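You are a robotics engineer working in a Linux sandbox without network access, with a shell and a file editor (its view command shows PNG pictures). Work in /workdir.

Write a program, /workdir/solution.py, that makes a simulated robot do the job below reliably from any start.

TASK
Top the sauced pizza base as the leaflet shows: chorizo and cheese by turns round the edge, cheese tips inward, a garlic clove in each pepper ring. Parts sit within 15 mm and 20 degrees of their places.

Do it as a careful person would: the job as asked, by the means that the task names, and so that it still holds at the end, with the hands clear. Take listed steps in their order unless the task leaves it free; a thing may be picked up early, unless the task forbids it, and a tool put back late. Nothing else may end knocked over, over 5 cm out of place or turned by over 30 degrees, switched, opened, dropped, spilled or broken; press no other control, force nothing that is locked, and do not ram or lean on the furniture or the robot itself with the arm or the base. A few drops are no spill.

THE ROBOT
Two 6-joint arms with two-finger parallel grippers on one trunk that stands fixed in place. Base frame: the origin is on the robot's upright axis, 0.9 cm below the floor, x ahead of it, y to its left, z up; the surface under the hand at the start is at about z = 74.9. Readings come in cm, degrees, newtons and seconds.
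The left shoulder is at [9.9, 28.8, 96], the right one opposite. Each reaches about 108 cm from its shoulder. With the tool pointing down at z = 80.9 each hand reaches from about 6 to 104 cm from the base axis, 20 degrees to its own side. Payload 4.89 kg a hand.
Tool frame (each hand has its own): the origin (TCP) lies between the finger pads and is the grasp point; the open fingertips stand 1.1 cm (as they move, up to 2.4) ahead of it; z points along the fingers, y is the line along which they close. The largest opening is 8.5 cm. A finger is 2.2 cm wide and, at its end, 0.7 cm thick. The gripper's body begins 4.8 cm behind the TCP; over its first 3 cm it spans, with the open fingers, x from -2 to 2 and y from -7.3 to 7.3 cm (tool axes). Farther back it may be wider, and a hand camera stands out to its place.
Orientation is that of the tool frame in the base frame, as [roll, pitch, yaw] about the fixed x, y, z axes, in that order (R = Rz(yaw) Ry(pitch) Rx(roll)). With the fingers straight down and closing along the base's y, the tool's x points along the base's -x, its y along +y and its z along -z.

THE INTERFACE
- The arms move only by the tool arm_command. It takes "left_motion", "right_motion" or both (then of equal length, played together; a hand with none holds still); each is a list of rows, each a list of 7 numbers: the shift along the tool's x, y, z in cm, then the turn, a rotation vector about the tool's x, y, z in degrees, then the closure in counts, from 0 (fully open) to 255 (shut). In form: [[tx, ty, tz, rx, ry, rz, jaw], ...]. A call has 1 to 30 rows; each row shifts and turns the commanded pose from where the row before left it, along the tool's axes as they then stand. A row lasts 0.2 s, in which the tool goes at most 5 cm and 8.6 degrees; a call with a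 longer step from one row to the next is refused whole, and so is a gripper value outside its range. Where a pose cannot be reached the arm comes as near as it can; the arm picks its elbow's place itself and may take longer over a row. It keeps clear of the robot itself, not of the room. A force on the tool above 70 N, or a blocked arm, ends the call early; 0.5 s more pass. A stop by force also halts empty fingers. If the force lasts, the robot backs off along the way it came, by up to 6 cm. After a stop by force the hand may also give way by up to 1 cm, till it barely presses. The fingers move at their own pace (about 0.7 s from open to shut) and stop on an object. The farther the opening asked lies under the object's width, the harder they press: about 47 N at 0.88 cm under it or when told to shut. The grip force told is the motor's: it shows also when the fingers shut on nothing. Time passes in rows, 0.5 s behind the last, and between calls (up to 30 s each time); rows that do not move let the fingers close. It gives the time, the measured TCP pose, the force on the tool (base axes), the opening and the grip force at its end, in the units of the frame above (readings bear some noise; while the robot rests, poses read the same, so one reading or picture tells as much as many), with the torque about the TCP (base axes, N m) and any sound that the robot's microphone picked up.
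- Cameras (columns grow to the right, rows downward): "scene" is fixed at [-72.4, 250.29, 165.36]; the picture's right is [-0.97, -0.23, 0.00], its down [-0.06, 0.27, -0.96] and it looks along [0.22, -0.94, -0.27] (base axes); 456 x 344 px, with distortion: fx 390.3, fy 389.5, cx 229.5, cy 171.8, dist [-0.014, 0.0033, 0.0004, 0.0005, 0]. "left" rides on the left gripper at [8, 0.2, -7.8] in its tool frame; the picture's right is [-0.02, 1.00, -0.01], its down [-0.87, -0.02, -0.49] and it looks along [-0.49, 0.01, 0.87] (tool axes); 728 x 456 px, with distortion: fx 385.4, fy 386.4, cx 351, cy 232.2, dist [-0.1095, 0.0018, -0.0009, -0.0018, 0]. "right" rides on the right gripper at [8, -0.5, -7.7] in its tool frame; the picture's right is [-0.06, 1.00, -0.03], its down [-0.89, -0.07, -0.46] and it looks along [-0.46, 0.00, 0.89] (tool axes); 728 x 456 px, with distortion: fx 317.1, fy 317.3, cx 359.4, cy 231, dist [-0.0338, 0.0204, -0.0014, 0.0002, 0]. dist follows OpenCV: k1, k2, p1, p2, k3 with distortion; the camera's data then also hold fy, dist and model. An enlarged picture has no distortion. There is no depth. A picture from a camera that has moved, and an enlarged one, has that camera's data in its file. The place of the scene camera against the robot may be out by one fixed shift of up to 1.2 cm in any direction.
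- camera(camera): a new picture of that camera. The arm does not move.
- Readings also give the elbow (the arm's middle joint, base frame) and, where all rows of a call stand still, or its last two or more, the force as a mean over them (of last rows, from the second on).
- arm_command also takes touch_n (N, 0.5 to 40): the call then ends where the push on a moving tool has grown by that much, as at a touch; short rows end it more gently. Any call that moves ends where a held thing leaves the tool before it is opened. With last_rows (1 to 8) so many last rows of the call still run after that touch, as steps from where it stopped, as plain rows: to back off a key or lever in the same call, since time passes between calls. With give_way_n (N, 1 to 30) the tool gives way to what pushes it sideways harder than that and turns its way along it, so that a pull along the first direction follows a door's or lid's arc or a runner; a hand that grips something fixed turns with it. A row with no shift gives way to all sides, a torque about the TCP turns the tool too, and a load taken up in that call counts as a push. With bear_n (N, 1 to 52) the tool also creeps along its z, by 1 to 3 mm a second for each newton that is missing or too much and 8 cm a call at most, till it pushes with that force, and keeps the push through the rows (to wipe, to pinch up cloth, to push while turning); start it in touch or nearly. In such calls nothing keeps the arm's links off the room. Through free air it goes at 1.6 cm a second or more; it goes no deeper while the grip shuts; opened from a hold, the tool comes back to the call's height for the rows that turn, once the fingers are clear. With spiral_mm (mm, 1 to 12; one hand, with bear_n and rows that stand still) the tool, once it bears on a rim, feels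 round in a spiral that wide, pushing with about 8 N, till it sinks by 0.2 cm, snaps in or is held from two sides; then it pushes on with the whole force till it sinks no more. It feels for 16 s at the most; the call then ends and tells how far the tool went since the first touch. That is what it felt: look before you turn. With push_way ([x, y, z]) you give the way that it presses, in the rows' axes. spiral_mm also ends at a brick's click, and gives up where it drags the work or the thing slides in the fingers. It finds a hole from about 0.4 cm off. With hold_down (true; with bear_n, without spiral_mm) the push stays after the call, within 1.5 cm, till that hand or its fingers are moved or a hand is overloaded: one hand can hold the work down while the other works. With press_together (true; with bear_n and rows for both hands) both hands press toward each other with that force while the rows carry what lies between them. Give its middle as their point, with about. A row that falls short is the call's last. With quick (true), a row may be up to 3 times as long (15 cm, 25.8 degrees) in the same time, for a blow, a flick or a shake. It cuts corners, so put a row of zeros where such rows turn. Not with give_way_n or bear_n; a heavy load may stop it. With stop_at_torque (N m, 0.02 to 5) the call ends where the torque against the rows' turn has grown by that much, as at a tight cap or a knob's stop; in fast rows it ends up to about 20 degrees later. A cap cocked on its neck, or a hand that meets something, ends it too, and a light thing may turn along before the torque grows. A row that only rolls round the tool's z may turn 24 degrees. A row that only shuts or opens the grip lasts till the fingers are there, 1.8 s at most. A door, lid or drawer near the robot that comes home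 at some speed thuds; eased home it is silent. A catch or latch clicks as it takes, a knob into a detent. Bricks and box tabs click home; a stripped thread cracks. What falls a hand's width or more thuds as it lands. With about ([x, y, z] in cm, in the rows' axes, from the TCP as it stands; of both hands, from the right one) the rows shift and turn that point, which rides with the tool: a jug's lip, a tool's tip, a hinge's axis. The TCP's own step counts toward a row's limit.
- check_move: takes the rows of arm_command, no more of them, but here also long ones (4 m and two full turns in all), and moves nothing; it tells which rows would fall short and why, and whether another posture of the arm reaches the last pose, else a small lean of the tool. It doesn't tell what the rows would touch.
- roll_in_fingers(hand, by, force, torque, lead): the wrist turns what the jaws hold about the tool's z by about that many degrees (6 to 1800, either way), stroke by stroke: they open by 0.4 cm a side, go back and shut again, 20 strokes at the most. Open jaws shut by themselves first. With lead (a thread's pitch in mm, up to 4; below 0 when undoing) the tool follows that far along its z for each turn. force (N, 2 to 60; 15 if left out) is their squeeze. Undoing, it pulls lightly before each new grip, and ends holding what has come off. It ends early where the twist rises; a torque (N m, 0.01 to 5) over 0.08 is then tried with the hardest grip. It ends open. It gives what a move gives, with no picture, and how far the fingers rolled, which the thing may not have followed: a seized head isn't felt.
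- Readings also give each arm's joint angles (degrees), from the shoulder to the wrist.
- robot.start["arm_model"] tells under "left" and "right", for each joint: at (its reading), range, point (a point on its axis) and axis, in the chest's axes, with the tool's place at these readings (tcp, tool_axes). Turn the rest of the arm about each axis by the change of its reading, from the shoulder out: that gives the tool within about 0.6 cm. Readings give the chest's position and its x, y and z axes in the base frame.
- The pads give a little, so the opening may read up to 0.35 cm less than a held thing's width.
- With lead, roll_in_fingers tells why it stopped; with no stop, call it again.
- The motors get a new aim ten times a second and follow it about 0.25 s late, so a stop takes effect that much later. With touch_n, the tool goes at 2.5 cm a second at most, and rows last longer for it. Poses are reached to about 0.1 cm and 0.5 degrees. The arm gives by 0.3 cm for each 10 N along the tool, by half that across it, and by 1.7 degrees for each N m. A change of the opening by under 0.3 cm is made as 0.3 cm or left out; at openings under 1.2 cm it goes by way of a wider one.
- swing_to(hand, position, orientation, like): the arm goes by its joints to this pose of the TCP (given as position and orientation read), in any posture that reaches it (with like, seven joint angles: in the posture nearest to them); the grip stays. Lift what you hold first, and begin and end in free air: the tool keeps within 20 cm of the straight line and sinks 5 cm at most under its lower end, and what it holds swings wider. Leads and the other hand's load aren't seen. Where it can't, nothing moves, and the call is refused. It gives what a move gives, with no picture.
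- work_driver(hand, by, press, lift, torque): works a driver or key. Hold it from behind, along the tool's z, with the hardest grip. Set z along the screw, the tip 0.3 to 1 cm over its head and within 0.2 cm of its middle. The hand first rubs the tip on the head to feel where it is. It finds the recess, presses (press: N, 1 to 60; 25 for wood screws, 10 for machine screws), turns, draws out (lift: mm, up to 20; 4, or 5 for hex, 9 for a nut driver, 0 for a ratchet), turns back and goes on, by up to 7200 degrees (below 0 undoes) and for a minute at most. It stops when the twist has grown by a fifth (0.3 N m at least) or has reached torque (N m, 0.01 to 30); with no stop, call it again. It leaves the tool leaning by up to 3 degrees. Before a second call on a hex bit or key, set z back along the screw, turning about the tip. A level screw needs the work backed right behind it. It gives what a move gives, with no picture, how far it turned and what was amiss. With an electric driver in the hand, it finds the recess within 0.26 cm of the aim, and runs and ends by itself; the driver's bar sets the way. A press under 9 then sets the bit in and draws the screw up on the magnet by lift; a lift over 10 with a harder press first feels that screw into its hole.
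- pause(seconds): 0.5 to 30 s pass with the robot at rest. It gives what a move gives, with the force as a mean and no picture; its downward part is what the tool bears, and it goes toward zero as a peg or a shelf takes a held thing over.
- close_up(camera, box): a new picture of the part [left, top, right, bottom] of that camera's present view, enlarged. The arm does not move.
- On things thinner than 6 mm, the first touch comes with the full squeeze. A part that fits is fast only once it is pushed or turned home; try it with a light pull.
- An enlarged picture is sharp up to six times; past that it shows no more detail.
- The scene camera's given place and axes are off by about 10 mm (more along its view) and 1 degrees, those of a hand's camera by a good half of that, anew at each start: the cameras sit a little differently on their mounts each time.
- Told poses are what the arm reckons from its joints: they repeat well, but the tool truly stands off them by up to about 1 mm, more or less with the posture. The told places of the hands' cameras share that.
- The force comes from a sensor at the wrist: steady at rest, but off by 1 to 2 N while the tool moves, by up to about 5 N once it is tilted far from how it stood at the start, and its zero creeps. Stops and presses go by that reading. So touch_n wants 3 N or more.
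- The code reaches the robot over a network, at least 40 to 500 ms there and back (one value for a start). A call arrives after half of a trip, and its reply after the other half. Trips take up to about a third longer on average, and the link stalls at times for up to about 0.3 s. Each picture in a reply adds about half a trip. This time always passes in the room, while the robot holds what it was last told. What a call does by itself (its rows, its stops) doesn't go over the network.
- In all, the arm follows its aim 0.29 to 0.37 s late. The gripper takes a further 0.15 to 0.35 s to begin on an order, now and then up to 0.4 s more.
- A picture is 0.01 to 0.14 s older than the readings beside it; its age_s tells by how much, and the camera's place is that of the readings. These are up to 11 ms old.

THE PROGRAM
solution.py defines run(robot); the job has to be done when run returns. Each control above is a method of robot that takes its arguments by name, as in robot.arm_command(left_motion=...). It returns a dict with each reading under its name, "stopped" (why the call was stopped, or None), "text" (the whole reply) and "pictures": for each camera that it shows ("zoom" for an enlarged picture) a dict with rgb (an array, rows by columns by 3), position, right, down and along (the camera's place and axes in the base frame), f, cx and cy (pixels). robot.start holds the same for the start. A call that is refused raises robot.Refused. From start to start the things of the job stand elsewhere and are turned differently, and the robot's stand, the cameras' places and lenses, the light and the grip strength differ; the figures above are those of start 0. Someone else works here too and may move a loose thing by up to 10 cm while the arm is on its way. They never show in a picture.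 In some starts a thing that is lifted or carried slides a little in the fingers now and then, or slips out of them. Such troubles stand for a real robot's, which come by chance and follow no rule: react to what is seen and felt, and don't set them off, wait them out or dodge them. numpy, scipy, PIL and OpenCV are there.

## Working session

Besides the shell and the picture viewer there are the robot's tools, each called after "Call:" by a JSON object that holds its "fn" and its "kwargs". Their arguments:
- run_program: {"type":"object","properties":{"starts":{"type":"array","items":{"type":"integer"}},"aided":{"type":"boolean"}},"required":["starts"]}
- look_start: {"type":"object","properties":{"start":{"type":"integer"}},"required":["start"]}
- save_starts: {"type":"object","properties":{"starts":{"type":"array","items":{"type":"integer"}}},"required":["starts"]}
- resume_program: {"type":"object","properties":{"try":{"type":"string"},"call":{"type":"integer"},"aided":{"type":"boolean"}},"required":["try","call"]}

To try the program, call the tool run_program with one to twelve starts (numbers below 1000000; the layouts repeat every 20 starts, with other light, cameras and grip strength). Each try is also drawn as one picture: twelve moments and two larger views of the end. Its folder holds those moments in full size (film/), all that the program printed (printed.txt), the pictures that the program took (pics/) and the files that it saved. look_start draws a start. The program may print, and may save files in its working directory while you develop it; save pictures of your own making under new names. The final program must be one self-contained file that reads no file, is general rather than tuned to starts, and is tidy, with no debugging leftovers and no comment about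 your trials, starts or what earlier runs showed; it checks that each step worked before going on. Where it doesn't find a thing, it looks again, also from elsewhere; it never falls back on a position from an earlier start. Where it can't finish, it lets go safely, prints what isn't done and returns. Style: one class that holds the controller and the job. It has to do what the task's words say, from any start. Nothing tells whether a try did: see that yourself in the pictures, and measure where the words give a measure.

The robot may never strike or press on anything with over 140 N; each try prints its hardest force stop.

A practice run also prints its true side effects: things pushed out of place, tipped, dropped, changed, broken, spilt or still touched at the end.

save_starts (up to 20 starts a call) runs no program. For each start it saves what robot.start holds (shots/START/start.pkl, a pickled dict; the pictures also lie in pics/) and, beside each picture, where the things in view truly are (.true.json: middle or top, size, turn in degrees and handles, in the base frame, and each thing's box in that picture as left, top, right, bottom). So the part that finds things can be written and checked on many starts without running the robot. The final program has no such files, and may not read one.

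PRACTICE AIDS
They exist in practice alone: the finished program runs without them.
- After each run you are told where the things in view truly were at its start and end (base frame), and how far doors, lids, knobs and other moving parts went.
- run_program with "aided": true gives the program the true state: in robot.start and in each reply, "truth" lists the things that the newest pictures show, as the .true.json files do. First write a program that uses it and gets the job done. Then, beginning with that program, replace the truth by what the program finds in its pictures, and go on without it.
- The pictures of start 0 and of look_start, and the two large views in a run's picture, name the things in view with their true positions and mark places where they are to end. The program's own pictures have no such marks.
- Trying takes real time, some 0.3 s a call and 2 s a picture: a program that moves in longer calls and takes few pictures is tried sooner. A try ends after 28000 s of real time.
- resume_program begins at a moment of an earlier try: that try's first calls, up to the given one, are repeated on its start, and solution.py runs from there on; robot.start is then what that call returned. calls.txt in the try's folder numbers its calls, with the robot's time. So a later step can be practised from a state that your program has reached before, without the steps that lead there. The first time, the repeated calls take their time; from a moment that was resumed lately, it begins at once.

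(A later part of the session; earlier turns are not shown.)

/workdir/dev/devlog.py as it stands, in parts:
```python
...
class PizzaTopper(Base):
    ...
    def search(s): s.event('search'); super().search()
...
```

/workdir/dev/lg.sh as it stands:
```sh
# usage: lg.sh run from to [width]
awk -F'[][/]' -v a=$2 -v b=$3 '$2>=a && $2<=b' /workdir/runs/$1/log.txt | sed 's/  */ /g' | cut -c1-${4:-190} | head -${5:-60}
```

```bash
cd /workdir/dev && cat > gl.py <<'EOF'
import sys,re,glob
for d in sorted(sum([glob.glob('/workdir/runs/'+a+'*') for a in sys.argv[2:]],[])):
    L=open(d+'/log.txt').read().split('\n'); print('==',d.split('/')[-1])
    for i,l in enumerate(L):
        if 'PLAN '+sys.argv[1] in l:
            prev=[x for x in L[max(0,i-3):i] if 'thorough' in x][-1:]
            out=[];res=''
            for m in L[i+1:i+40]:
                if 'PLAN' in m: break
                g=re.search(r'ask (\S+) got (\S+) F (\S+)',m)
                if g and not res: out.append(g[2]+'/'+g[3])
                if 'holds' in m and not res: res=m.split('holds')[1]
                if '!!' in m: res+=' '+m.split('!!')[1].split()[0]
            p=re.sub(r'.*thorough 2 \S+ (ring )?| d \(.*?\)|\(-?\d+\) ','',prev[0]) if prev else ''
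            print(l.split(']')[0]+']',p.replace('true-me','e').replace('score','s'),'|',re.sub(r' t \S+$','',l.split(sys.argv[1])[1]).replace('grasp','g').replace('rooms','r').replace('leans','l'),'|',len(out)-1,out[-1:] ,res)
EOF
python3 gl.py garlic 029 | cut -c1-235
```

```text
== 029_start10
[150/62] (95.1 20.8 75.4) yaw 104 tilt 0 s 0.44 roll 0 e (-0.14 -0.06 0.02) yaw 4 tilt 0 |  left to 90.0 cost 23 g 2 dir 90 w 1.50 r 0.90 0.45 l 15 15 | 3 ['1.40/2.8']  True F 2.8
[170/67] (95.4 -38.9 75.4) yaw -82 tilt 0 s 0.46 roll 0 e (-0.01 -0.13 0.02) yaw 2 tilt 0 |  right to 0.0 cost 19 g 2 dir 90 w 1.50 r 1.30 0.45 l 15 15 | 2 ['1.43/1.5']  True F 1.3
[188/72] (86.1 -38.9 76.6) yaw 84 tilt 0 s 0.58 roll 0  |  right to 270.0 cost 19 g 2 dir 90 w 1.50 r 1.30 0.45 l 15 15 | 3 ['1.43/4.5']  True F 3.8
[208/77] (83.6 16.8 76.6) yaw -60 tilt 0 s 0.48 roll 0  |  left to 180.0 cost 28 g 0 dir 90 w 1.50 r 1.30 0.30 l 0 0 | 3 ['1.40/3.4']  True F 2.9
== 029_start11
[152/62] (92.8 18.3 74.0) yaw -158 tilt 0 s 0.44 roll 0 e (-0.08 -0.00 -0.06) yaw -1 tilt 0 |  left to 0.0 cost 23 g 2 dir 90 w 1.43 r 0.90 0.45 l 15 15 | 3 ['1.32/1.9']  True F 2.0
[173/67] (69.8 -40.3 75.2) yaw 137 tilt 0 s 0.54 roll 0 e (-0.05 -0.00 0.04) yaw 0 tilt 0 |  right to 180.0 cost 29 g 2 dir 90 w 1.43 r 1.30 0.30 l 15 15 | 3 ['1.32/2.5']  True F 2.7
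[192/72] (71.9 -44.3 75.2) yaw -52 tilt 0 s 0.51 roll 0  |  right to 270.0 cost 32 g 2 dir 90 w 1.43 r 1.30 0.30 l 15 15 | 3 ['1.35/3.5']  True F 3.5
[212/77] (82.5 13.0 75.2) yaw 78 tilt 0 s 0.49 roll 0  |  left to 90.0 cost 32 g 2 dir 90 w 1.43 r 1.30 0.30 l 15 15 | 3 ['1.32/1.4']  True F 2.1
== 029_start12
[152/62] (81.2 30.0 76.2) yaw -113 tilt 0 s 0.53 roll 0 e (-0.01 -0.15 0.07) yaw 1 tilt 0 |  left to 180.0 cost 17 g 2 dir 90 w 1.48 r 1.30 0.45 l 15 15 | 3 ['1.36/2.7']  True F 2.3
[172/67] (87.6 -25.2 76.2) yaw 145 tilt 0 s 0.47 roll 0 e (-0.04 -0.03 0.07) yaw 1 tilt 0 |  right to 270.0 cost 18 g 2 dir 90 w 1.48 r 1.30 0.45 l 15 15 | 4 ['1.39/3.7']  True F 3.0
[193/72] (93.0 42.2 75.0) yaw -36 tilt 0 s 0.46 roll 0 e (0.02 -0.07 -0.03) yaw 2 tilt 0 |  left to 90.0 cost 20 g 2 dir 90 w 1.48 r 1.30 0.45 l 15 15 | 5 ['1.36/3.0']  True F 2.8
[215/77] (95.5 -23.8 75.0) yaw -17 tilt 0 s 0.42 roll 0 e (0.02 -0.02 -0.03) yaw -1 tilt 0 |  right to 0.0 cost 26 g 0 dir 90 w 1.48 r 1.30 0.30 l 0 0 | 3 ['1.43/3.7']  True F 4.8
== 029_start14
[151/62] (94.2 -36.2 75.1) yaw 106 tilt 0 s 0.48 roll 0 e (-0.00 -0.04 0.00) yaw 2 tilt 0 |  right to 180.0 cost 31 g 2 dir 90 w 1.36 r 1.30 0.30 l 15 15 | 3 ['1.27/2.1']  True F 1.7
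[171/67] (90.7 14.8 75.1) yaw 144 tilt 0 s 0.46 roll 0 e (0.00 -0.09 0.00) yaw 0 tilt 0 |  left to 90.0 cost 30 g 2 dir 90 w 1.36 r 1.30 0.30 l 15 15 | 3 ['1.27/1.4']  True F 1.6
[191/72] (85.5 -34.3 76.3) yaw -91 tilt 0 s 0.54 roll 0 e (-0.02 -0.10 0.00) yaw -1 tilt 0 |  right to 0.0 cost 32 g 2 dir 90 w 1.36 r 1.30 0.30 l 15 15 | 3 ['1.24/1.3']  True F 1.0
[211/77] (86.4 28.4 76.3) yaw 76 tilt 0 s 0.49 roll 0 e (0.04 -0.09 0.00) yaw 0 tilt 0 |  left to 270.0 cost 32 g 2 dir 90 w 1.36 r 1.30 0.30 l 15 15 | 5 ['1.27/2.0']  True F 2.1
== 029_start16
[151/62] (82.5 -8.0 75.4) yaw -22 tilt 0 s 0.49 roll 0 e (-0.01 -0.08 -0.05) yaw 2 tilt 0 |  right to 0.0 cost 30 g 2 dir 90 w 1.34 r 1.30 0.30 l 15 15 | 4 ['1.20/5.0']  True F 4.4
[172/67] (97.6 38.8 74.2) yaw -125 tilt 0 s 0.42 roll 0 e (0.01 -0.08 0.05) yaw 2 tilt 0 |  left to REST cost 142 g 59 dir 2 w 2.34 r 0.65 1.30 l 30 30 | 9 ['1.80/1.2']  False F 0.1 lost
[194/70] (83.5 -13.4 75.4) yaw -177 tilt 0 s 0.51 roll 0 e (-0.06 -0.04 -0.05) yaw -0 tilt 0 |  right to 180.0 cost 29 g 2 dir 90 w 1.34 r 1.30 0.30 l 15 15 | 9 ['0.65/0.5']  False F 0.0 lost
[215/73] (84.3 -13.1 75.4) yaw -180 tilt 0 s 0.53 roll 0 e (0.04 -0.08 -0.05) yaw -0 tilt 0 |  right to 180.0 cost 69 g 2 dir 90 w 1.34 r 1.30 0.30 l 15 15 | 9 ['0.79/0.0']  False F 0.1 lost
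[238/76] (83.4 46.5 75.4) yaw -9 tilt 0 s 0.46 roll 0 e (0.05 -0.09 -0.05) yaw -0 tilt 0 |  left to 270.0 cost 30 g 2 dir 90 w 1.34 r 1.30 0.30 l 15 15 | 4 ['1.20/2.9']  True F 3.0
[259/81] (84.8 -12.9 75.4) yaw -176 tilt 0 s 0.52 roll 0 e (-0.02 -0.01 -0.05) yaw -0 tilt 0 |  right to 180.0 cost 98 g 58 dir 90 w 1.34 r 1.30 1.30 l 0 0 | 9 ['0.68/0.1']  False F 0.1 lost
[281/84] (97.7 38.6 74.2) yaw -114 tilt 0 s 0.46 roll 0 e (0.02 -0.06 0.05) yaw -2 tilt 0 |  left to REST cost 118 g 44 dir 120 w 1.65 r 1.30 1.30 l 15 15 | 4 ['1.51/3.8']  True F 3.7
[304/90] (51.9 7.7 74.2) yaw -60 tilt 0 s 0.45 roll 0 e (0.00 -0.09 0.05) yaw 1 tilt 0 |  left to 90.0 cost 33 g 2 dir 90 w 1.34 r 1.30 0.30 l 15 15 | 3 ['1.24/1.7']  True F 0.9
[324/95] (84.8 -12.8 75.4) yaw -176 tilt 0 s 0.51 roll 0 e (-0.00 -0.06 -0.05) yaw -0 tilt 0 |  right to REST cost 108 g 42 dir 120 w 1.65 r 1.30 1.30 l 0 0 | 3 ['1.51/1.8']  True F 2.1
[346/101] (51.8 7.8 74.2) yaw -179 tilt 0 s 0.47 roll 0 e (-0.04 -0.07 0.05) yaw 2 tilt 0 |  right to 180.0 cost 30 g 2 dir 90 w 1.34 r 1.30 0.30 l 15 15 | 4 ['1.20/5.4']  True F 5.4
== 029_start17
[153/62] (83.2 -26.6 76.7) yaw 17 tilt 0 s 0.49 roll 0 e (-0.01 0.04 -0.10) yaw 1 tilt 0 |  right to 0.0 cost 29 g 2 dir 90 w 1.33 r 1.30 0.30 l 15 15 | 5 ['1.07/3.9']  True F 4.1
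[175/67] (90.3 30.2 75.5) yaw 164 tilt 0 s 0.47 roll 0 e (-0.01 0.02 0.00) yaw -0 tilt 0 |  left to 180.0 cost 68 g 9 dir 90 w 1.33 r 0.30 0.30 l 30 30 | 3 ['1.19/1.2']  True F 1.4
[195/72] (79.8 25.5 76.7) yaw -134 tilt 0 s 0.52 roll 0 e (-0.00 0.02 -0.10) yaw -0 tilt 0 |  left to 90.0 cost 31 g 2 dir 90 w 1.33 r 1.30 0.30 l 15 15 | 5 ['0.99/3.7']  True F 3.5
[217/77] (94.2 -26.5 75.5) yaw -64 tilt 0 s 0.41 roll 0 e (-0.02 0.01 0.00) yaw 2 tilt 0 |  right to 270.0 cost 53 g 48 dir 90 w 1.33 r 1.30 1.30 l 0 0 | 9 ['0.52/0.0']  False F 0.1 lost
[238/80] (94.2 -26.5 75.5) yaw -65 tilt 0 s 0.48 roll 0 e (0.02 -0.07 0.00) yaw 2 tilt 0 |  right to 270.0 cost 93 g 48 dir 90 w 1.33 r 1.30 1.30 l 0 0 | 9 ['0.49/1.1']  False F 0.1 lost
[259/83] (94.1 -26.6 75.5) yaw -66 tilt 0 s 0.50 roll 0 e (0.03 0.01 0.00) yaw 1 tilt 0 |  right to REST cost 110 g 42 dir 120 w 1.64 r 1.30 1.30 l 0 0 | 4 ['1.45/2.3']  True F 1.9 notthere search
[320/107] (91.3 -19.9 75.5) yaw -29 tilt 0 s 0.39 roll 0 e (0.06 0.04 0.00) yaw 0 tilt 0 |  right to 270.0 cost 58 g 9 dir 90 w 1.33 r 0.45 0.30 l 30 30 | 4 ['1.19/2.4']  True F 2.5
== 029_start19
[153/62] (99.5 -28.0 75.3) yaw 104 tilt 0 s 0.52 roll 0 e (-0.05 0.13 0.04) yaw -0 tilt 0 |  right to REST cost 113 g 44 dir 120 w 1.65 r 1.30 1.30 l 15 15 | 6 ['1.23/1.6']  True F 2.4
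[179/68] (103.2 40.8 75.3) yaw -45 tilt 0 s 0.47 roll 0 e (0.09 0.05 0.04) yaw 0 tilt 0 |  left to 0.0 cost 45 g 9 dir 90 w 1.33 r 1.30 0.30 l 30 30 | 4 ['1.11/2.2']  True F 2.8
[199/73] (95.6 41.8 75.3) yaw -7 tilt 0 s 0.43 roll 0 e (0.05 0.03 0.04) yaw -0 tilt 0 |  left to 270.0 cost 31 g 2 dir 90 w 1.33 r 1.30 0.30 l 15 15 | -1 []  doubt
[205/76] (52.1 -4.2 75.3) yaw -167 tilt 0 s 0.48 roll 0 e (0.01 -0.07 0.04) yaw 0 tilt 0 |  left to 180.0 cost 31 g 2 dir 90 w 1.33 r 1.30 0.30 l 15 15 | 4 ['1.11/1.3']  True F 0.9
[226/81] (95.2 -13.5 75.3) yaw -138 tilt 0 s 0.48 roll 0 e (-0.05 0.07 0.04) yaw 0 tilt 0 |  right to 270.0 cost 56 g 2 dir 90 w 1.33 r 0.30 0.30 l 15 15 | 3 ['1.23/1.4']  True F 2.2 notthere notthere notthere notthere search
[298/110] (96.2 33.0 75.3) yaw -4 tilt 0 s 0.48 roll 0 e (0.09 0.08 0.04) yaw -0 tilt 0 |  left to 90.0 cost 33 g 2 dir 90 w 1.33 r 1.30 0.30 l 15 15 | 5 ['1.11/1.7']  True F 1.9
== 029_start2
[153/62] (92.1 -36.5 74.0) yaw 132 tilt 0 s 0.46 roll 0 e (-0.05 0.02 0.05) yaw -0 tilt 0 |  right to REST cost 97 g 42 dir 60 w 1.86 r 1.30 1.30 l 0 0 | 7 ['1.41/1.5']  False F 0.0 lost
[173/65] (80.0 8.0 74.0) yaw 103 tilt 0 s 0.46 roll 0 e (0.01 0.01 0.05) yaw 0 tilt 0 |  left to 180.0 cost 25 g 2 dir 90 w 1.45 r 0.90 0.45 l 15 15 | 3 ['1.36/2.6']  True F 2.3
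[193/70] (91.8 23.4 74.0) yaw -55 tilt 0 s 0.50 roll 0 e (0.07 -0.08 0.05) yaw 1 tilt 0 |  left to 270.0 cost 28 g 0 dir 90 w 1.45 r 1.30 0.30 l 0 0 | 3 ['1.41/2.4']  True F 1.9
[213/75] (85.4 -35.0 74.0) yaw -116 tilt 0 s 0.47 roll 0 e (-0.04 -0.04 0.05) yaw -0 tilt 0 |  right to 90.0 cost 22 g 2 dir 90 w 1.45 r 1.30 0.45 l 15 15 | 4 ['1.32/2.9']  True F 2.4
[234/80] (92.0 -36.6 74.0) yaw 110 tilt 0 s 0.49 roll 0 e (-0.00 0.04 0.05) yaw 0 tilt 0 |  right to 0.0 cost 73 g 2 dir 90 w 1.45 r 1.30 0.30 l 15 15 | 6 ['1.12/8.2']  False F 0.1 lost
[253/83] (91.8 -36.3 74.0) yaw 115 tilt 0 s 0.48 roll 0 e (0.00 0.05 0.05) yaw -0 tilt 0 |  right to 0.0 cost 124 g 2 dir 90 w 1.45 r 0.45 0.30 l 15 15 | 3 ['1.32/1.8']  True F 1.0
== 029_start3
[152/62] (76.9 26.0 75.4) yaw -95 tilt 0 s 0.52 roll 0 e (-0.02 -0.03 -0.02) yaw 0 tilt 0 |  left to 180.0 cost 19 g 2 dir 90 w 1.45 r 1.30 0.45 l 15 15 | 4 ['1.31/1.5']  True F 2.2
[173/67] (93.9 -42.2 74.2) yaw -144 tilt 0 s 0.43 roll 0 e (0.02 0.02 -0.02) yaw -1 tilt 0 |  right to 270.0 cost 19 g 2 dir 90 w 1.45 r 1.30 0.45 l 15 15 | 4 ['1.37/2.9']  True F 3.3
[193/72] (78.5 -33.0 75.4) yaw -12 tilt 0 s 0.52 roll 0 e (0.16 0.13 -0.02) yaw 1 tilt 0 |  right to 0.0 cost 16 g 2 dir 90 w 1.45 r 1.30 0.45 l 15 15 | 9 ['0.76/0.1']  False F 0.0 lost notthere
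[219/77] (81.7 21.2 74.2) yaw 102 tilt 0 s 0.49 roll 0 e (-0.01 0.08 -0.02) yaw 1 tilt 0 |  left to 0.0 cost 21 g 2 dir 90 w 1.45 r 0.90 0.45 l 15 15 | 4 ['1.31/4.0']  True F 4.2 notthere notthere notthere notthere search
[290/106] (76.0 -41.2 75.4) yaw -12 tilt 0 s 0.50 roll 0 e (0.09 0.04 -0.02) yaw -0 tilt 0 |  right to 90.0 cost 17 g 2 dir 90 w 1.45 r 1.30 0.45 l 15 15 | 4 ['1.31/1.4']  True F 1.7
== 029_start4
[204/84] (84.9 -8.8 76.0) yaw -150 tilt 0 s 0.52 roll 0 e (-0.05 -0.00 -0.10) yaw -1 tilt 0 |  right to 270.0 cost 19 g 2 dir 90 w 1.43 r 0.90 0.45 l 15 15 | 5 ['1.32/2.9']  True F 3.3
[226/89] (82.6 45.1 76.0) yaw 11 tilt 0 s 0.45 roll 0 e (0.03 0.05 -0.10) yaw 0 tilt 0 |  left to 90.0 cost 18 g 2 dir 90 w 1.43 r 1.30 0.45 l 15 15 | 7 ['1.01/5.4']  True F 5.8
[251/94] (80.4 -21.3 76.0) yaw -174 tilt 0 s 0.51 roll 0 e (-0.12 -0.00 -0.10) yaw 0 tilt 0 |  right to 180.0 cost 17 g 2 dir 90 w 1.43 r 1.30 0.45 l 15 15 | 2 ['1.32/1.8']  True F 2.2
[270/99] (81.2 36.4 76.0) yaw 17 tilt 0 s 0.49 roll 0 e (-0.02 0.12 -0.10) yaw 1 tilt 0 |  left to 0.0 cost 29 g 2 dir 90 w 1.43 r 1.30 0.30 l 15 15 | 4 ['1.29/2.8']  True F 2.5
== 029_start7
[209/87] (73.0 28.0 75.5) yaw 81 tilt 0 s 0.45 roll 0 e (0.01 0.10 -0.01) yaw 0 tilt 0 |  left to 0.0 cost 19 g 2 dir 90 w 1.44 r 1.30 0.45 l 15 15 | 9 ['0.81/1.6']  False F 0.3 lost touch
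[231/90] (88.3 26.0 74.3) yaw 35 tilt 0 s 0.39 roll 0 e (0.09 0.02 -0.01) yaw 1 tilt 0 |  left to REST cost 103 g 42 dir 60 w 1.84 r 0.65 1.30 l 0 0 | 8 ['1.35/1.2']  False F 0.1 lost
[252/93] (71.6 -32.8 75.5) yaw -90 tilt 0 s 0.52 roll 0 e (-0.02 -0.08 -0.01) yaw 0 tilt 0 |  right to 0.0 cost 18 g 2 dir 90 w 1.44 r 1.30 0.45 l 15 15 | -1 []  doubt notthere
[262/98] (88.6 -29.0 74.3) yaw -144 tilt 0 s 0.45 roll 0 e (0.01 -0.02 -0.01) yaw 0 tilt 0 |  right to 180.0 cost 17 g 2 dir 90 w 1.44 r 1.30 0.45 l 15 15 | 9 ['0.84/0.5']  False F 0.0 lost notthere
[288/103] (73.1 27.5 75.5) yaw 75 tilt 0 s 0.46 roll 0 e (0.03 0.02 -0.01) yaw 1 tilt 0 |  left to 0.0 cost 59 g 2 dir 90 w 1.44 r 1.30 0.45 l 15 15 | 5 ['1.32/10.5']  True F 9.6
[309/108] (88.3 26.1 74.3) yaw 13 tilt 0 s 0.42 roll 0 e (-0.00 0.03 -0.01) yaw -0 tilt 0 |  left to REST cost 109 g 50 dir 2 w 2.51 r 1.30 1.30 l 0 0 | 7 ['2.08/1.4']  False F 0.0 lost
[329/111] (88.5 26.0 74.3) yaw 13 tilt 0 s 0.40 roll 0 e (-0.01 0.12 -0.01) yaw 2 tilt 0 |  left to REST cost 124 g 58 dir 60 w 1.75 r 1.30 1.30 l 30 30 | 5 ['1.27/1.4']  True F 1.4
[354/117] (43.2 -17.8 74.3) yaw -72 tilt 0 s 0.42 roll 0 e (-0.06 -0.01 -0.01) yaw -0 tilt 0 |  right to 180.0 cost 19 g 2 dir 90 w 1.44 r 1.30 0.45 l 15 15 | 5 ['1.32/2.2']  True F 2.6 notthere notthere notthere notthere search
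[425/146] (63.8 -31.5 75.5) yaw -91 tilt 0 s 0.52 roll 0 e (-0.01 -0.06 -0.01) yaw 0 tilt 0 |  right to 90.0 cost 20 g 2 dir 90 w 1.44 r 1.30 0.45 l 15 15 | 2 ['1.32/1.6']  True F 2.0
[444/151] (89.5 -28.1 74.3) yaw -149 tilt 0 s 0.45 roll 0 e (0.02 -0.07 -0.01) yaw -0 tilt 0 |  right to REST cost 103 g 44 dir 120 w 1.77 r 1.30 1.30 l 15 15 | 6 ['1.35/1.5']  True F 1.2
[469/157] (43.1 -17.7 74.3) yaw -166 tilt 0 s 0.41 roll 0 e (-0.03 -0.13 -0.01) yaw 0 tilt 0 |  right to 270.0 cost 18 g 2 dir 90 w 1.44 r 1.30 0.45 l 15 15 | 5 ['1.32/4.8']  True F 4.5
== 029_start9
[152/62] (90.7 18.2 75.2) yaw -118 tilt 0 s 0.45 roll 0 e (-0.01 -0.06 0.08) yaw 1 tilt 0 |  left to 180.0 cost 18 g 2 dir 90 w 1.52 r 1.30 0.45 l 15 15 | 3 ['1.43/4.5']  True F 4.5
[172/67] (74.5 -41.3 75.2) yaw -57 tilt 0 s 0.49 roll 0 e (0.02 -0.05 0.08) yaw 1 tilt 0 |  right to 0.0 cost 17 g 2 dir 90 w 1.52 r 1.30 0.45 l 15 15 | 3 ['1.43/2.7']  True F 2.6
[191/72] (78.0 -33.6 75.2) yaw 81 tilt 0 s 0.49 roll 0 e (0.06 -0.06 0.08) yaw 0 tilt 0 |  right to 90.0 cost 20 g 2 dir 90 w 1.52 r 1.30 0.45 l 15 15 | 4 ['1.43/3.4']  True F 2.9
[212/77] (92.2 22.3 75.2) yaw 36 tilt 0 s 0.43 roll 0 e (0.00 -0.02 0.08) yaw 2 tilt 0 |  left to 270.0 cost 19 g 2 dir 90 w 1.52 r 1.30 0.45 l 15 15 | 3 ['1.47/1.9']  True F 2.1
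```

```bash
cd /workdir/dev && python3 gl.py garlic 019 | sed 's/^\(\[[0-9]*\)[^|]*|/\1/' | cut -c1-120 | awk '/==/{n=0} n++<7' | head -80
```

```text
== 019_start0
[209  right to 180.0 cost 27 g 0 dir 90 w 1.51 r 1.30 0.30 l 0 0 | 0 ['1.47/2.9']  True F 3.2
[226  right to 0.0 cost 26 g 0 dir 90 w 1.51 r 1.30 0.30 l 0 0 | 0 ['1.47/5.7']  True F 5.9
[244  left to 90.0 cost 28 g 0 dir 90 w 1.51 r 1.30 0.30 l 0 0 | 0 ['1.47/5.1']  True F 4.7
[261  left to 270.0 cost 34 g 2 dir 90 w 1.51 r 1.30 0.30 l 15 15 | 0 ['1.47/5.1']  True F 4.8
== 019_start1
[158  right to 180.0 cost 39 g 9 dir 90 w 1.46 r 0.65 0.45 l 30 30 | 0 ['1.44/9.3']  True F 9.0
[176  left to 0.0 cost 34 g 9 dir 90 w 1.46 r 0.65 0.45 l 30 30 | 0 ['1.44/8.1']  True F 8.7 roll
[193  left to REST cost 247 g 174 dir 90 w 1.46 r 1.30 1.30 l 15 15 | 0 ['0.72/0.7']  False F 0.0 lost
[209  right to 270.0 cost 28 g 0 dir 90 w 1.46 r 0.90 0.30 l 0 0 | 0 ['1.44/8.6']  True F 8.8 roll
[227  left to REST cost 240 g 101 dir 2 w 2.55 r 0.15 0.90 l 30 30 | 0 ['2.48/5.9']  True F 6.2 roll
[258  right to 90.0 cost 36 g 9 dir 90 w 1.46 r 0.65 0.45 l 30 30 | 0 ['1.40/6.1']  True F 5.7
== 019_start10
[156  left to 180.0 cost 36 g 9 dir 90 w 1.50 r 0.65 0.45 l 30 30 | 0 ['1.43/3.6']  True F 4.0
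[174  right to 0.0 cost 27 g 0 dir 90 w 1.50 r 1.30 0.30 l 0 0 | 0 ['1.49/4.9']  True F 5.0
[191  right to 90.0 cost 28 g 0 dir 90 w 1.50 r 1.30 0.30 l 0 0 | 0 ['1.49/8.1']  True F 8.0 off roll
[212  right to REST cost 136 g 9 dir 90 w 1.50 r 0.15 0.65 l 30 30 | -1 []  doubt roll
[218  right to REST cost 141 g 79 dir 90 w 1.50 r 1.30 1.30 l 0 0 | 0 ['1.52/0.9']  False F 0.1 lost
[238  left to 270.0 cost 28 g 0 dir 90 w 1.50 r 1.30 0.30 l 0 0 | 0 ['2.11/1.8']  True F 5.7 off
== 019_start12
[157  left to 180.0 cost 26 g 0 dir 90 w 1.48 r 1.30 0.30 l 0 0 | 0 ['1.50/3.9']  True F 3.8
[175  right to 270.0 cost 27 g 0 dir 90 w 1.48 r 1.30 0.30 l 0 0 | 0 ['1.50/8.7']  True F 8.5
[193  left to 90.0 cost 28 g 0 dir 90 w 1.48 r 1.30 0.30 l 0 0 | 0 ['1.50/9.0']  True F 9.2
[211  right to 0.0 cost 36 g 9 dir 90 w 1.48 r 0.65 0.45 l 30 30 | 0 ['1.50/6.8']  True F 7.5
== 019_start15
[156  left to REST cost 138 g 59 dir 2 w 2.56 r 0.65 0.90 l 30 30 | 0 ['2.56/4.2']  True F 3.5
[177  right to 90.0 cost 27 g 0 dir 90 w 1.46 r 1.30 0.30 l 0 0 | 0 ['1.44/3.8']  True F 4.3
[195  left to 180.0 cost 25 g 0 dir 90 w 1.46 r 1.30 0.30 l 0 0 | 0 ['1.44/3.7']  True F 4.0
[213  right to 0.0 cost 26 g 0 dir 90 w 1.46 r 1.30 0.30 l 0 0 | 0 ['1.44/3.8']  True F 4.4
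[230  right to 270.0 cost 39 g 9 dir 90 w 1.46 r 0.65 0.45 l 30 30 | 1 ['1.36/17.7']  True F 17.4
== 019_start16
[155  right to 0.0 cost 48 g 9 dir 90 w 1.34 r 0.65 0.30 l 30 30 | 0 ['1.24/3.5']  True F 2.6
[173  right to 180.0 cost 47 g 9 dir 90 w 1.34 r 0.65 0.30 l 30 30 | 0 ['1.27/2.6']  True F 2.0
[191  left to REST cost 162 g 59 dir 2 w 2.34 r 0.65 0.90 l 30 30 | 0 ['1.88/6.1']  True F 6.4
[213  left to 270.0 cost 49 g 9 dir 90 w 1.34 r 0.65 0.30 l 30 30 | 0 ['1.27/4.8']  True F 5.4
[230  left to 90.0 cost 51 g 9 dir 90 w 1.34 r 0.65 0.30 l 30 30 | 0 ['1.24/5.0']  True F 4.7
== 019_start18
[159  left to 180.0 cost 26 g 0 dir 90 w 1.50 r 1.30 0.30 l 0 0 | 0 ['1.48/13.4']  True F 9.1
[176  left to 90.0 cost 28 g 0 dir 90 w 1.50 r 1.30 0.30 l 0 0 | 0 ['1.48/8.1']  True F 8.1
[194  right to 0.0 cost 35 g 9 dir 90 w 1.50 r 0.65 0.45 l 30 30 | 0 ['1.48/5.3']  True F 5.5
[211  right to 270.0 cost 27 g 0 dir 90 w 1.50 r 1.30 0.30 l 0 0 | 0 ['1.48/8.8']  True F 8.1
== 019_start19
[157  right to 90.0 cost 126 g 58 dir 60 w 1.64 r 0.65 0.15 l 30 30 | 0 ['1.23/2.2']  True F 2.0 lost search
[207  left to 0.0 cost 50 g 9 dir 90 w 1.33 r 0.65 0.30 l 30 30 | 0 ['1.32/36.7']  False F 0.0 lost
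[221  right to 0.0 cost 50 g 9 dir 90 w 1.33 r 0.65 0.30 l 30 30 | 0 ['1.32/34.9']  False F 0.0 lost
[236  left to 0.0 cost 49 g 9 dir 90 w 1.33 r 0.65 0.30 l 30 30 | 0 ['1.29/3.5']  True F 3.3
[255  right to 180.0 cost 54 g 9 dir 90 w 1.33 r 0.45 0.30 l 30 30 | 0 ['1.32/4.7']  True F 5.1
[272  right to 270.0 cost 92 g 9 dir 90 w 1.33 r 0.65 0.30 l 30 30 | 0 ['1.29/4.6']  True F 5.2
== 019_start2
[157  right to 0.0 cost 102 g 59 dir 60 w 1.77 r 0.65 0.30 l 30 30 | 0 ['1.41/5.4']  True F 5.2 off
[181  right to 90.0 cost 57 g 9 dir 90 w 1.45 r 0.30 0.45 l 30 30 | 0 ['1.36/1.5']  True F 1.5 lost search roll
[230  left to REST cost 138 g 75 dir 90 w 1.45 r 1.30 1.30 l 0 0 | -1 []  False F 0.1 lost roll
[246  left to REST cost 178 g 75 dir 90 w 1.45 r 1.30 1.30 l 0 0 | 0 ['0.88/1.1']  False F 0.2 lost touch roll
[262  left to REST cost 159 g 96 dir 75 w 1.57 r 1.30 1.30 l 0 0 | -1 []  False F 0.0 lost roll
[278  left to REST cost 159 g 96 dir 75 w 1.57 r 1.30 1.30 l 0 0 | -1 []  False F 0.0 lost roll
== 019_start5
[239  right to 180.0 cost 26 g 0 dir 90 w 1.51 r 1.30 0.30 l 0 0 | 0 ['1.51/6.8']  True F 6.9
[256  right to 270.0 cost 27 g 0 dir 90 w 1.51 r 1.30 0.30 l 0 0 | 0 ['1.51/7.2']  True F 7.1
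[274  left to 0.0 cost 27 g 0 dir 90 w 1.51 r 1.30 0.30 l 0 0 | 0 ['1.51/4.8']  True F 5.1
[291  left to REST cost 129 g 60 dir 2 w 2.65 r 0.65 1.30 l 0 0 | 0 ['2.64/9.1']  True F 9.2
[311  left to 90.0 cost 28 g 0 dir 90 w 1.51 r 1.30 0.30 l 0 0 | 0 ['1.51/5.0']  True F 4.8
== 019_start6
[156  right to 0.0 cost 37 g 9 dir 90 w 1.47 r 0.65 0.45 l 30 30 | 0 ['1.44/4.5']  True F 5.1
[174  left to 180.0 cost 28 g 0 dir 90 w 1.47 r 1.30 0.30 l 0 0 | 0 ['1.44/4.2']  True F 4.2
[191  left to REST cost 137 g 59 dir 2 w 2.57 r 0.90 0.90 l 30 30 | 0 ['2.56/6.2']  True F 6.8
[211  left to 90.0 cost 29 g 0 dir 90 w 1.47 r 1.30 0.30 l 0 0 | 0 ['1.44/6.2']  True F 5.8
[229  right to 270.0 cost 39 g 9 dir 90 w 1.47 r 0.65 0.45 l 30 30 | 0 ['1.44/23.2']  True F 23.4 off
== 019_start8
[156  left to REST cost 137 g 59 dir 2 w 2.50 r 0.90 0.90 l 30 30 | 0 ['2.49/8.9']  True F 9.3
[177  left to 270.0 cost 28 g 0 dir 90 w 1.43 r 1.30 0.30 l 0 0 | 0 ['1.41/6.0']  True F 5.7
[196  right to 0.0 cost 36 g 9 dir 90 w 1.43 r 0.65 0.45 l 30 30 | 0 ['1.41/6.3']  True F 6.0
[213  right to 180.0 cost 38 g 9 dir 90 w 1.43 r 0.65 0.45 l 30 30 | 0 ['1.41/5.2']  True F 5.0
[231  right to 90.0 cost 52 g 9 dir 90 w 1.43 r 0.65 0.30 l 30 30 | 0 ['1.43/7.8']  True F 8.0 off
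```

```bash
cd /workdir/dev && echo 7; sh lg.sh 029_start7 130 205 175 26; echo 17; sh lg.sh 029_start17 268 282 175 12;  sh lg.sh 029_start17 445 540 175 42; echo 4;  sh lg.sh 029_start4 140 190 200 12
```

```text
7
[132/54] fit thorough 2 green ring (61.2 45.5 74.6) d (-0.02 -0.02 0.44) yaw 88 (-3) tilt 10 score 0.50 true-me (0.01 0.11 0.19) yaw -1 tilt 14
[132/54] PLAN green ring left to 90.0 cost 1 grasp 0 dir 45 w 2.24 rooms 1.30 1.30 leans 10 0 t 0.0
[134/55] fit level 1 green ring (61.4 45.8 74.6) d (0.17 0.28 0.00) yaw 178 (-1) tilt 10 score 0.46 true-me (-0.16 -0.17 0.19) yaw -1 tilt 14
[134/55] gap ask 0.84 got 0.89 F 0.1 dt 0.0
[136/55] gap ask 2.59 got 2.59 F 0.0 dt 1.6
[137/55] holds True F 0.6
[141/56] gap ask 0.84 got 0.81 F 0.0 dt 1.6
[142/56] gap ask 0.84 got 0.81 F 0.1 dt 0.0
[143/57] fit level 1 green ring (61.1 -1.2 75.4) d (-1.27 -1.18 0.00) yaw 79 (-34) tilt 0 score 0.00 
[147/59] fit thorough 2 green ring (62.6 -1.0 77.5) d (0.27 -0.99 2.07) yaw 10 (-13) tilt 71 score 0.00 
[147/59] !! notthere green ring (62.4 -0.0 75.4)
[147/59] !! off green ring
[147/59] INSPECT
[151/61] PIZZA (64.09 -3.99 74.97) 23.5 k 0.976 table 73.73
[151/61] fit level 2 yellow ring (68.1 -2.3 75.4) d (-0.01 -0.02 0.00) yaw -157 (-5) tilt 0 score 0.67 true-me (0.02 0.06 -0.01) yaw 2 tilt 0
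[151/61] fit level 2 yellow ring (60.2 -5.7 75.4) d (0.00 -0.00 0.00) yaw 22 (1) tilt 0 score 0.64 true-me (-0.04 0.01 -0.01) yaw 1 tilt 0
[151/61] fit level 2 green ring (65.9 -8.0 75.4) d (-0.12 -0.11 0.00) yaw 116 (-0) tilt 0 score 0.65 true-me (0.04 0.00 -0.01) yaw -0 tilt 0
[151/61] !! search
[184/77] STOCK gre(61,46)0.55 cho(87,37)0.80 cho(51,44)0.77 che(48,-35)0.75 cho(35,7)0.75 che(49,-42)0.75 cho(65,21)0.74 cho(54,19)0.68 cho(43,7)0.67 che(62,-27)0.67 che(42,-8
[189/79] fit thorough 2 green ring (61.0 45.7 74.2) d (0.09 0.17 0.00) yaw 79 (2) tilt 0 score 0.51 true-me (-0.03 0.05 0.03) yaw -1 tilt 0
[189/79] PLAN green ring left to 90.0 cost 4 grasp 0 dir 135 w 2.24 rooms 0.90 1.30 leans 0 0 t 0.0
[191/80] fit level 1 green ring (61.0 45.7 74.2) d (-0.01 -0.07 0.00) yaw 80 (1) tilt 0 score 0.49 true-me (-0.02 0.12 0.03) yaw -2 tilt 0
[191/80] gap ask 0.84 got 0.89 F 0.0 dt 0.0
[193/80] gap ask 2.66 got 2.67 F 0.1 dt 1.6
[195/81] fit level 1 green ring (61.0 45.6 78.6) d (0.09 -0.04 0.00) yaw 164 (-5) tilt 0 score 0.41 true-me (-0.04 0.05 0.05) yaw 3 tilt 1
[195/81] holds True F 0.1
17
[268/84] holds True F 1.9
[271/84] gap ask 2.34 got 2.35 F 0.1 dt 1.7
[273/84] gap ask 4.64 got 4.67 F 0.1 dt 1.7
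[274/85] fit level 1 garlic (51.1 2.1 75.5) d (0.01 0.39 0.00) yaw -14 (-14) tilt 0 score 0.13 roll 0 
[278/87] fit thorough 2 garlic (50.7 1.1 75.8) d (-0.30 -0.62 0.33) yaw 160 (160) tilt 0 score 0.12 roll 0 
[278/87] !! notthere garlic (51.0 1.7 75.5)
[278/87] INSPECT
[282/89] PIZZA (73.03 2.98 76.10) 14.0 k 0.900 table 74.96
[282/89] fit level 2 green ring (76.9 4.0 76.5) d (-0.05 0.02 0.00) yaw -169 (-0) tilt 0 score 0.64 true-me (-0.00 0.01 -0.01) yaw 1 tilt 0
[282/89] fit level 2 garlic (77.0 4.1 76.6) d (0.01 0.03 0.00) yaw 21 (3) tilt 0 score 0.55 roll 0 true-me (0.04 0.03 -0.04) yaw -1 tilt 0
[282/89] fit level 2 yellow ring (72.1 6.7 76.5) d (0.00 -0.02 0.00) yaw 100 (-2) tilt 0 score 0.67 true-me (-0.05 -0.03 -0.01) yaw 2 tilt 0
[282/89] fit level 2 garlic (72.0 6.8 76.6) d (-0.03 -0.00 0.00) yaw 113 (0) tilt 0 score 0.59 roll 0 true-me (0.02 0.06 -0.04) yaw -0 tilt 0
[445/144] fit level 1 chorizo (70.5 -6.0 76.5) d (0.04 -0.01 0.00) yaw -106 (-0) tilt 0 score 0.50 true-me (0.02 0.02 -0.06) yaw 5 tilt 0
[450/146] fit thorough 2 cheese (81.9 -15.9 76.6) d (-0.05 -0.02 0.00) yaw 49 (-0) tilt 0 score 0.79 true-me (-0.00 -0.04 -0.06) yaw 0 tilt 0
[450/146] fit thorough 2 chorizo (83.9 -13.5 76.9) d (-0.44 0.14 0.44) yaw -1 (2) tilt 59 score 0.23 
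[450/146] !! notthere chorizo (84.4 -13.6 76.4)
[454/148] fit thorough 2 chorizo (68.9 1.6 77.5) d (-0.00 1.55 -0.15) yaw 7 (-2) tilt 45 score 0.45 
[454/148] PLAN chorizo right to 60.0 cost 20 grasp 9 dir 135 w 3.29 rooms 1.30 1.30 leans 16 30 t 0.7
[456/149] fit level 1 chorizo (68.6 0.9 77.5) d (-0.34 -0.70 0.00) yaw 8 (2) tilt 45 score 0.34 
[456/149] !! doubt chorizo
[460/151] fit thorough 2 chorizo (68.9 1.5 77.8) d (-0.00 -0.12 0.32) yaw 7 (0) tilt 46 score 0.45 
[460/151] PLAN chorizo right to 60.0 cost 13 grasp 2 dir 120 w 3.29 rooms 1.30 1.30 leans 31 15 t 0.8
[462/152] fit level 1 chorizo (68.1 0.4 77.8) d (-0.80 -1.07 0.00) yaw 14 (7) tilt 46 score 0.34 
[462/152] !! doubt chorizo
[466/154] fit thorough 2 chorizo (69.0 1.7 77.5) d (0.03 0.15 -0.24) yaw 35 (-2) tilt 34 score 0.46 
[466/154] PLAN chorizo right to 60.0 cost 11 grasp 2 dir 105 w 3.29 rooms 1.30 1.30 leans 20 15 t 0.8
[468/154] gap ask 4.59 got 4.64 F 0.1 dt 1.8
[470/154] gap ask 3.23 got 3.25 F 0.1 dt 1.7
[472/155] fit level 1 chorizo (69.0 1.0 82.1) d (0.08 -0.63 0.00) yaw 27 (7) tilt 35 score 0.34 
[472/155] holds True F 0.1
[476/156] gap ask 3.99 got 4.03 F 0.1 dt 1.6
[478/156] gap ask 6.29 got 6.32 F 0.1 dt 1.7
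[479/157] fit level 1 chorizo (74.8 12.9 76.5) d (-0.77 0.94 0.00) yaw -128 (-7) tilt 0 score 0.17 
[484/159] fit thorough 2 chorizo (76.2 13.3 77.0) d (0.56 1.36 0.57) yaw -115 (6) tilt 66 score 0.20 
[484/159] !! notthere chorizo (75.6 12.0 76.5)
[484/159] !! off chorizo
[484/159] INSPECT
[488/161] PIZZA (73.00 2.96 76.10) 14.0 k 0.900 table 74.96
[488/161] fit level 2 green ring (76.9 3.9 76.5) d (0.03 -0.06 0.00) yaw -76 (5) tilt 0 score 0.68 true-me (-0.01 0.06 -0.01) yaw -2 tilt 0
[488/161] fit level 2 garlic (76.9 4.1 76.6) d (-0.01 0.06 0.00) yaw 21 (2) tilt 0 score 0.53 roll 0 true-me (0.10 0.01 -0.04) yaw -1 tilt 0
[488/161] fit level 2 yellow ring (72.0 6.7 76.5) d (0.02 0.03 0.00) yaw -169 (-0) tilt 0 score 0.71 true-me (-0.02 -0.04 -0.01) yaw 1 tilt 0
[488/161] fit level 2 garlic (72.0 6.8 76.6) d (0.02 0.02 0.00) yaw 112 (-1) tilt 0 score 0.56 roll 0 true-me (0.04 0.08 -0.04) yaw 1 tilt 0
[488/161] fit level 2 green ring (69.2 2.1 76.5) d (-0.04 0.01 0.00) yaw -80 (1) tilt 0 score 0.64 true-me (0.03 -0.05 -0.01) yaw -2 tilt 0
[488/161] fit level 2 garlic (69.2 2.1 76.6) d (0.01 0.05 0.00) yaw -167 (1) tilt 0 score 0.58 roll 0 true-me (-0.03 0.01 -0.04) yaw 0 tilt 0
[488/161] fit level 2 yellow ring (74.1 -0.9 76.5) d (0.01 -0.02 0.00) yaw 104 (3) tilt 0 score 0.71 true-me (0.04 0.05 -0.01) yaw -2 tilt 0
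[488/161] fit level 2 garlic (74.0 -1.0 76.6) d (-0.04 0.03 0.00) yaw -72 (1) tilt 0 score 0.56 roll 0 true-me (0.10 -0.06 -0.04) yaw -1 tilt 0
[488/161] fit level 2 chorizo (82.1 5.3 76.5) d (0.10 0.06 0.00) yaw 27 (-2) tilt 0 score 0.49 true-me (-0.01 -0.04 -0.06) yaw -2 tilt 0
[488/161] fit level 2 chorizo (66.6 9.8 76.5) d (0.06 -0.01 0.00) yaw -40 (3) tilt 0 score 0.45 true-me (0.01 0.03 -0.06) yaw -2 tilt 0
[488/161] fit level 2 chorizo (64.0 0.8 76.5) d (0.08 0.08 0.00) yaw 37 (-3) tilt 0 score 0.45 true-me (0.05 0.02 -0.06) yaw -5 tilt 0
[488/161] fit level 2 chorizo (70.5 -6.0 76.5) d (0.01 0.09 0.00) yaw -106 (0) tilt 0 score 0.45 true-me (0.03 -0.03 -0.06) yaw 5 tilt 0
[488/161] fit level 2 chorizo (79.6 -3.7 76.5) d (0.04 0.05 0.00) yaw -44 (1) tilt 0 score 0.47 true-me (-0.02 0.06 -0.06) yaw 2 tilt 0
[488/161] !! search
[521/177] STOCK che(74,-25)0.74 che(61,-31)0.74 cho(50,31)0.73 che(82,-16)0.73 che(74,-44)0.59 che(102,-23)0.53 che(86,-43)0.52
[526/179] fit thorough 2 chorizo (50.3 30.6 75.3) d (-0.01 0.04 0.00) yaw -18 (-2) tilt 0 score 0.68 true-me (-0.02 0.07 -0.02) yaw -2 tilt 0
4
[140/56] gap ask 0.81 got 0.76 F 0.0 dt 1.7
[145/58] fit thorough 2 yellow ring (72.6 39.1 77.3) d (-0.23 -1.02 1.41) yaw -178 (42) tilt 64 score 0.01 
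[145/58] !! notthere yellow ring (72.8 40.1 75.9)
[145/58] !! search
[178/74] STOCK yel(72,48)0.51 che(71,-10)0.75 cho(94,53)0.74 cho(51,37)0.71 cho(46,43)0.70 che(81,-0)0.69 cho(37,39)0.64 cho(46,19)0.62 cho(59,46)0.62 che(59,-32)0.61 che(52,-14)0.58 che(87,-13)0.57 c
[183/76] fit thorough 2 yellow ring (72.3 48.2 75.9) d (0.17 0.12 0.00) yaw -127 (3) tilt 0 score 0.46 true-me (-0.05 0.04 -0.06) yaw -1 tilt 0
[183/76] PLAN yellow ring left to 90.0 cost 1 grasp 0 dir 45 w 2.21 rooms 1.30 1.30 leans 0 0 t 0.0
[185/77] fit level 1 yellow ring (72.2 48.2 75.9) d (-0.03 0.03 0.00) yaw -40 (-3) tilt 0 score 0.45 true-me (-0.02 0.01 -0.06) yaw 2 tilt 0
[185/77] gap ask 0.81 got 0.76 F 0.1 dt 0.0
[187/77] gap ask 2.56 got 2.55 F 0.1 dt 1.7
[189/78] fit level 1 yellow ring (72.3 48.2 80.3) d (0.01 0.06 0.00) yaw -126 (1) tilt 0 score 0.29 true-me (-0.06 0.08 -0.02) yaw 0 tilt 1
[189/78] holds True F 0.1
```

```bash
cd /workdir/runs && grep -h STOP 0*/log.txt | sed 's/.*STOP//; s/[0-9]\+/N/g; s/left\|right/H/' | cut -c1-110 | sort | uniq -c | sort -rn | head; grep -B3 -A3 -i 'STOP.*\(slip\|held\|left the\|lost\|grip\)' 01[789]*/log.txt 029*/log.txt | cut -c1-200 | head -40; cd ../dev; cat t23.py | head -30
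```

```text
    168  stopped in row N (H hand): the force on the tool changed by as much as was asked; the commanded pose now lies
    112  stopped in row N (H hand): the held thing left the tool; the commanded pose is now the measured one
      7 
      4  {'dt': N.N, 'gap': N.N, 'F': N.N, 'stop': False, 'fz': -N.N}
      3  {'dt': N.N, 'gap': N.N, 'F': N.N, 'stop': False, 'fz': N.N}
018_start13/log.txt-[431/168]   holds True F 1.2
018_start13/log.txt-[433/169]   fit level 1 chorizo (76.8 13.9 79.9) d (-0.24 -0.06 0.00) yaw 38 (-2) tilt 0 score 0.50  true-me (0.20 -0.02 -0.21) yaw -6 tilt 1
018_start13/log.txt-[433/169]   holds True F 0.7
018_start13/log.txt:[435/170]   STOP stopped in row 20 (left hand): the held thing left the tool; the commanded pose is now the measured one
018_start13/log.txt-[435/170]   lower left -0.01 (-0.1 0.0 1.1)
018_start13/log.txt-[439/171]   fit level 1 chorizo (77.0 13.9 75.5) d (-0.03 -0.00 0.00) yaw 46 (5) tilt 0 score 0.55  true-me (0.00 -0.10 -0.10) yaw 2 tilt 0
018_start13/log.txt-[443/173]   fit thorough 2 chorizo (43.9 38.4 74.3) d (-0.07 0.17 0.00) yaw -25 (4) tilt 0 score 0.66  true-me (0.02 -0.07 -0.03) yaw 1 tilt 0
--
018_start13/log.txt-[467/182] PLAN cheese right to 330.0 cost 26 grasp 0 dir 0 w 3.58 rooms 1.30 0.30 leans 0 0 t 0.3
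018_start13/log.txt-[469/183]   fit level 1 cheese (72.9 -15.0 75.6) d (-0.01 -0.03 0.00) yaw -149 (-0) tilt 0 score 0.76  true-me (-0.07 -0.04 -0.18) yaw 0 tilt 0
018_start13/log.txt-[472/184]   fit level 1 cheese (72.8 -14.9 75.6) d (-0.04 0.00 0.00) yaw -149 (-0) tilt 0 score 0.74  true-me (-0.05 -0.07 -0.18) yaw 0 tilt 0
018_start13/log.txt:[473/184]   STOP stopped in row 2 (right hand): the held thing left the tool; the commanded pose is now the measured one
018_start13/log.txt-[473/184]   gap ask 3.43 got 4.36 F 1.0
018_start13/log.txt-[475/185]   fit level 1 cheese (71.9 -13.5 80.1) d (-0.96 1.41 0.00) yaw 107 (-104) tilt 0 score 0.21  true-me (1.02 -1.47 -4.73) yaw 104 tilt 0
018_start13/log.txt-[475/185]   holds False F 0.1
--
018_start13/log.txt-[543/207]   fit level 1 cheese (98.1 -23.2 74.4) d (0.03 -0.05 0.00) yaw 1 (-0) tilt 0 score 0.63  true-me (-0.06 -0.09 -0.08) yaw 1 tilt 0
018_start13/log.txt-[545/207]   lower left -0.08 (-0.6 -0.2 -1.4)
018_start13/log.txt-[546/208]   fit level 1 cheese (98.1 -23.2 74.4) d (0.04 -0.05 0.00) yaw 2 (0) tilt 0 score 0.52  true-me (-0.07 -0.08 -0.08) yaw 0 tilt 0
018_start13/log.txt:[547/208]   STOP stopped in row 2 (right hand): the held thing left the tool; the commanded pose is now the measured one
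018_start13/log.txt-[549/209]   fit level 1 cheese (98.2 -23.1 78.8) d (0.21 0.03 0.00) yaw 5 (3) tilt 0 score 0.50  true-me (-0.21 -0.13 0.04) yaw -2 tilt 0
018_start13/log.txt-[549/209]   holds True F 0.9
018_start13/log.txt-[551/210]   fit level 1 cheese (81.0 11.0 80.0) d (0.09 0.16 0.00) yaw 44 (4) tilt 0 score 0.30  true-me (-0.10 -0.18 -0.00) yaw -2 tilt 0
--
018_start19/log.txt-[510/188]   fit level 1 cheese (60.3 1.8 75.1) d (-0.02 -0.02 0.00) yaw 115 (0) tilt 0 score 0.66  true-me (0.05 0.07 -0.04) yaw -0 tilt 0
018_start19/log.txt-[513/189]   fit level 1 cheese (60.3 1.8 75.1) d (0.01 -0.05 0.00) yaw 114 (-1) tilt 0 score 0.59  true-me (0.01 0.09 -0.04) yaw 1 tilt 0
018_start19/log.txt-[514/189]   gap ask 3.38 got 3.48 F 20.9
018_start19/log.txt:[515/189]   STOP stopped in row 6 (right hand): the held thing left the tool; the commanded pose is now the measured one
018_start19/log.txt-[516/190]   fit level 1 cheese (59.3 1.6 78.5) d (-1.02 -0.30 0.00) yaw -139 (105) tilt 0 score 0.21  true-me (1.03 0.32 -3.37) yaw -105 tilt 0
018_start19/log.txt-[516/190]   holds False F 0.1
018_start19/log.txt-[516/190] !! lost cheese (60.3 1.9 80.6)
--
018_start2/log.txt-[168/73] PLAN garlic right to 270.0 cost 28 grasp 0 dir 90 w 1.46 rooms 1.30 0.30 leans 0 0 t 0.1
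018_start2/log.txt-[170/74]   fit level 1 garlic (85.4 -35.0 73.9) d (0.01 0.00 0.00) yaw -109 (5) tilt 0 score 0.42 roll 2 true-me (-0.01 0.01 0.05) yaw -7 tilt 0
018_start2/log.txt-[173/75]   fit level 1 garlic (85.4 -35.3 73.9) d (-0.01 -0.23 0.00) yaw -113 (1) tilt 0 score 0.42 roll 26 true-me (0.02 0.25 0.05) yaw -3 tilt 0
018_start2/log.txt:[174/75]   STOP stopped in row 2 (right hand): the held thing left the tool; the commanded pose is now the measured one
018_start2/log.txt-[174/75]   gap ask 1.29 got 1.43 F 14.5
018_start2/log.txt-[175/75]   holds True F 15.0
018_start2/log.txt-[176/75]   holds True F 14.8
--
from off import *
# usage: run:i,j,k ...
ims=[]
for a in sys.argv[1:]:
    run,idx=a.split(':'); s=restore('/workdir/runs/'+run)
    for i in map(int,idx.split(',')):
        p=[f[3] for f in s.fits if i in f[1]][-1]; r=2.2 if p.kind=='garlic' else 4
        v=s.view(s.log[i]); 
        im=cv2.resize(draw(v,p,s.pizza.scale,r),(260,260),interpolation=cv2.INTER_CUBIC)
        cv2.putText(im,'%s %d s%.2f r%.0f'%(run[9:],i,p.score,p.roll),(2,14),0,.5,(255,255,0)); ims.append(im)
save('t.png',sheet(ims,6,260,260))
```

```bash
cd /workdir/dev && python3 t23.py 029_start17:146,147 029_start17:152,153 2>&1 | tail -5
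```

```text
(no output)
```

View /workdir/dev/t.png

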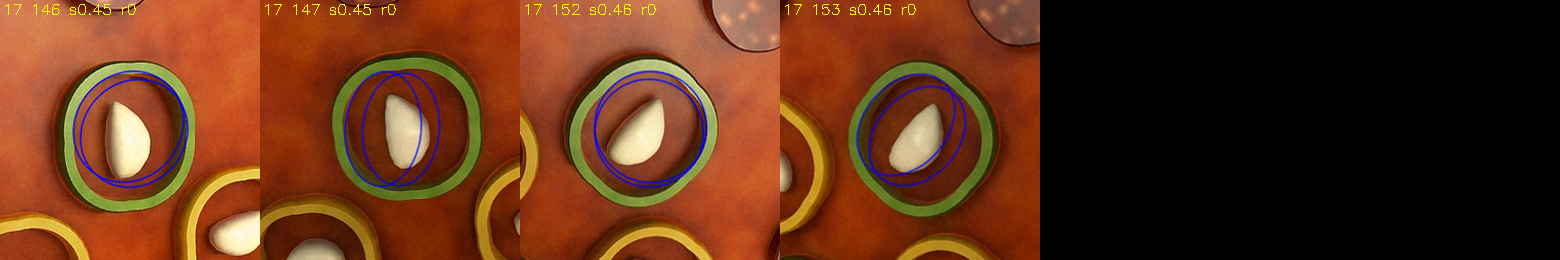

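```bash
cd /workdir/runs && grep -c 'held thing left' 019*/log.txt 029*/log.txt | tr '\n' ' '; grep -B3 -A3 'held thing left' 029*/log.txt | cut -c1-160 | head -30; sed -n 268,274p 029_start17/calls.txt | cut -c1-250
```

```text
019_start0/log.txt:1 019_start1/log.txt:0 019_start10/log.txt:2 019_start12/log.txt:2 019_start15/log.txt:5 019_start16/log.txt:4 019_start18/log.txt:1 019_start19/log.txt:4 019_start2/log.txt:3 019_start5/log.txt:0 019_start6/log.txt:1 019_start8/log.txt:0 029_start10/log.txt:0 029_start11/log.txt:0 029_start12/log.txt:0 029_start14/log.txt:0 029_start16/log.txt:0 029_start17/log.txt:0 029_start19/log.txt:0 029_start2/log.txt:0 029_start3/log.txt:0 029_start4/log.txt:0 029_start7/log.txt:0 029_start9/log.txt:0 268 602.3 s arm_command
269 606.6 s arm_command
270 611.1 s arm_command
271 612.8 s arm_command
272 615.3 s arm_command
273 617.0 s arm_command
274 617.2 s close_up
```

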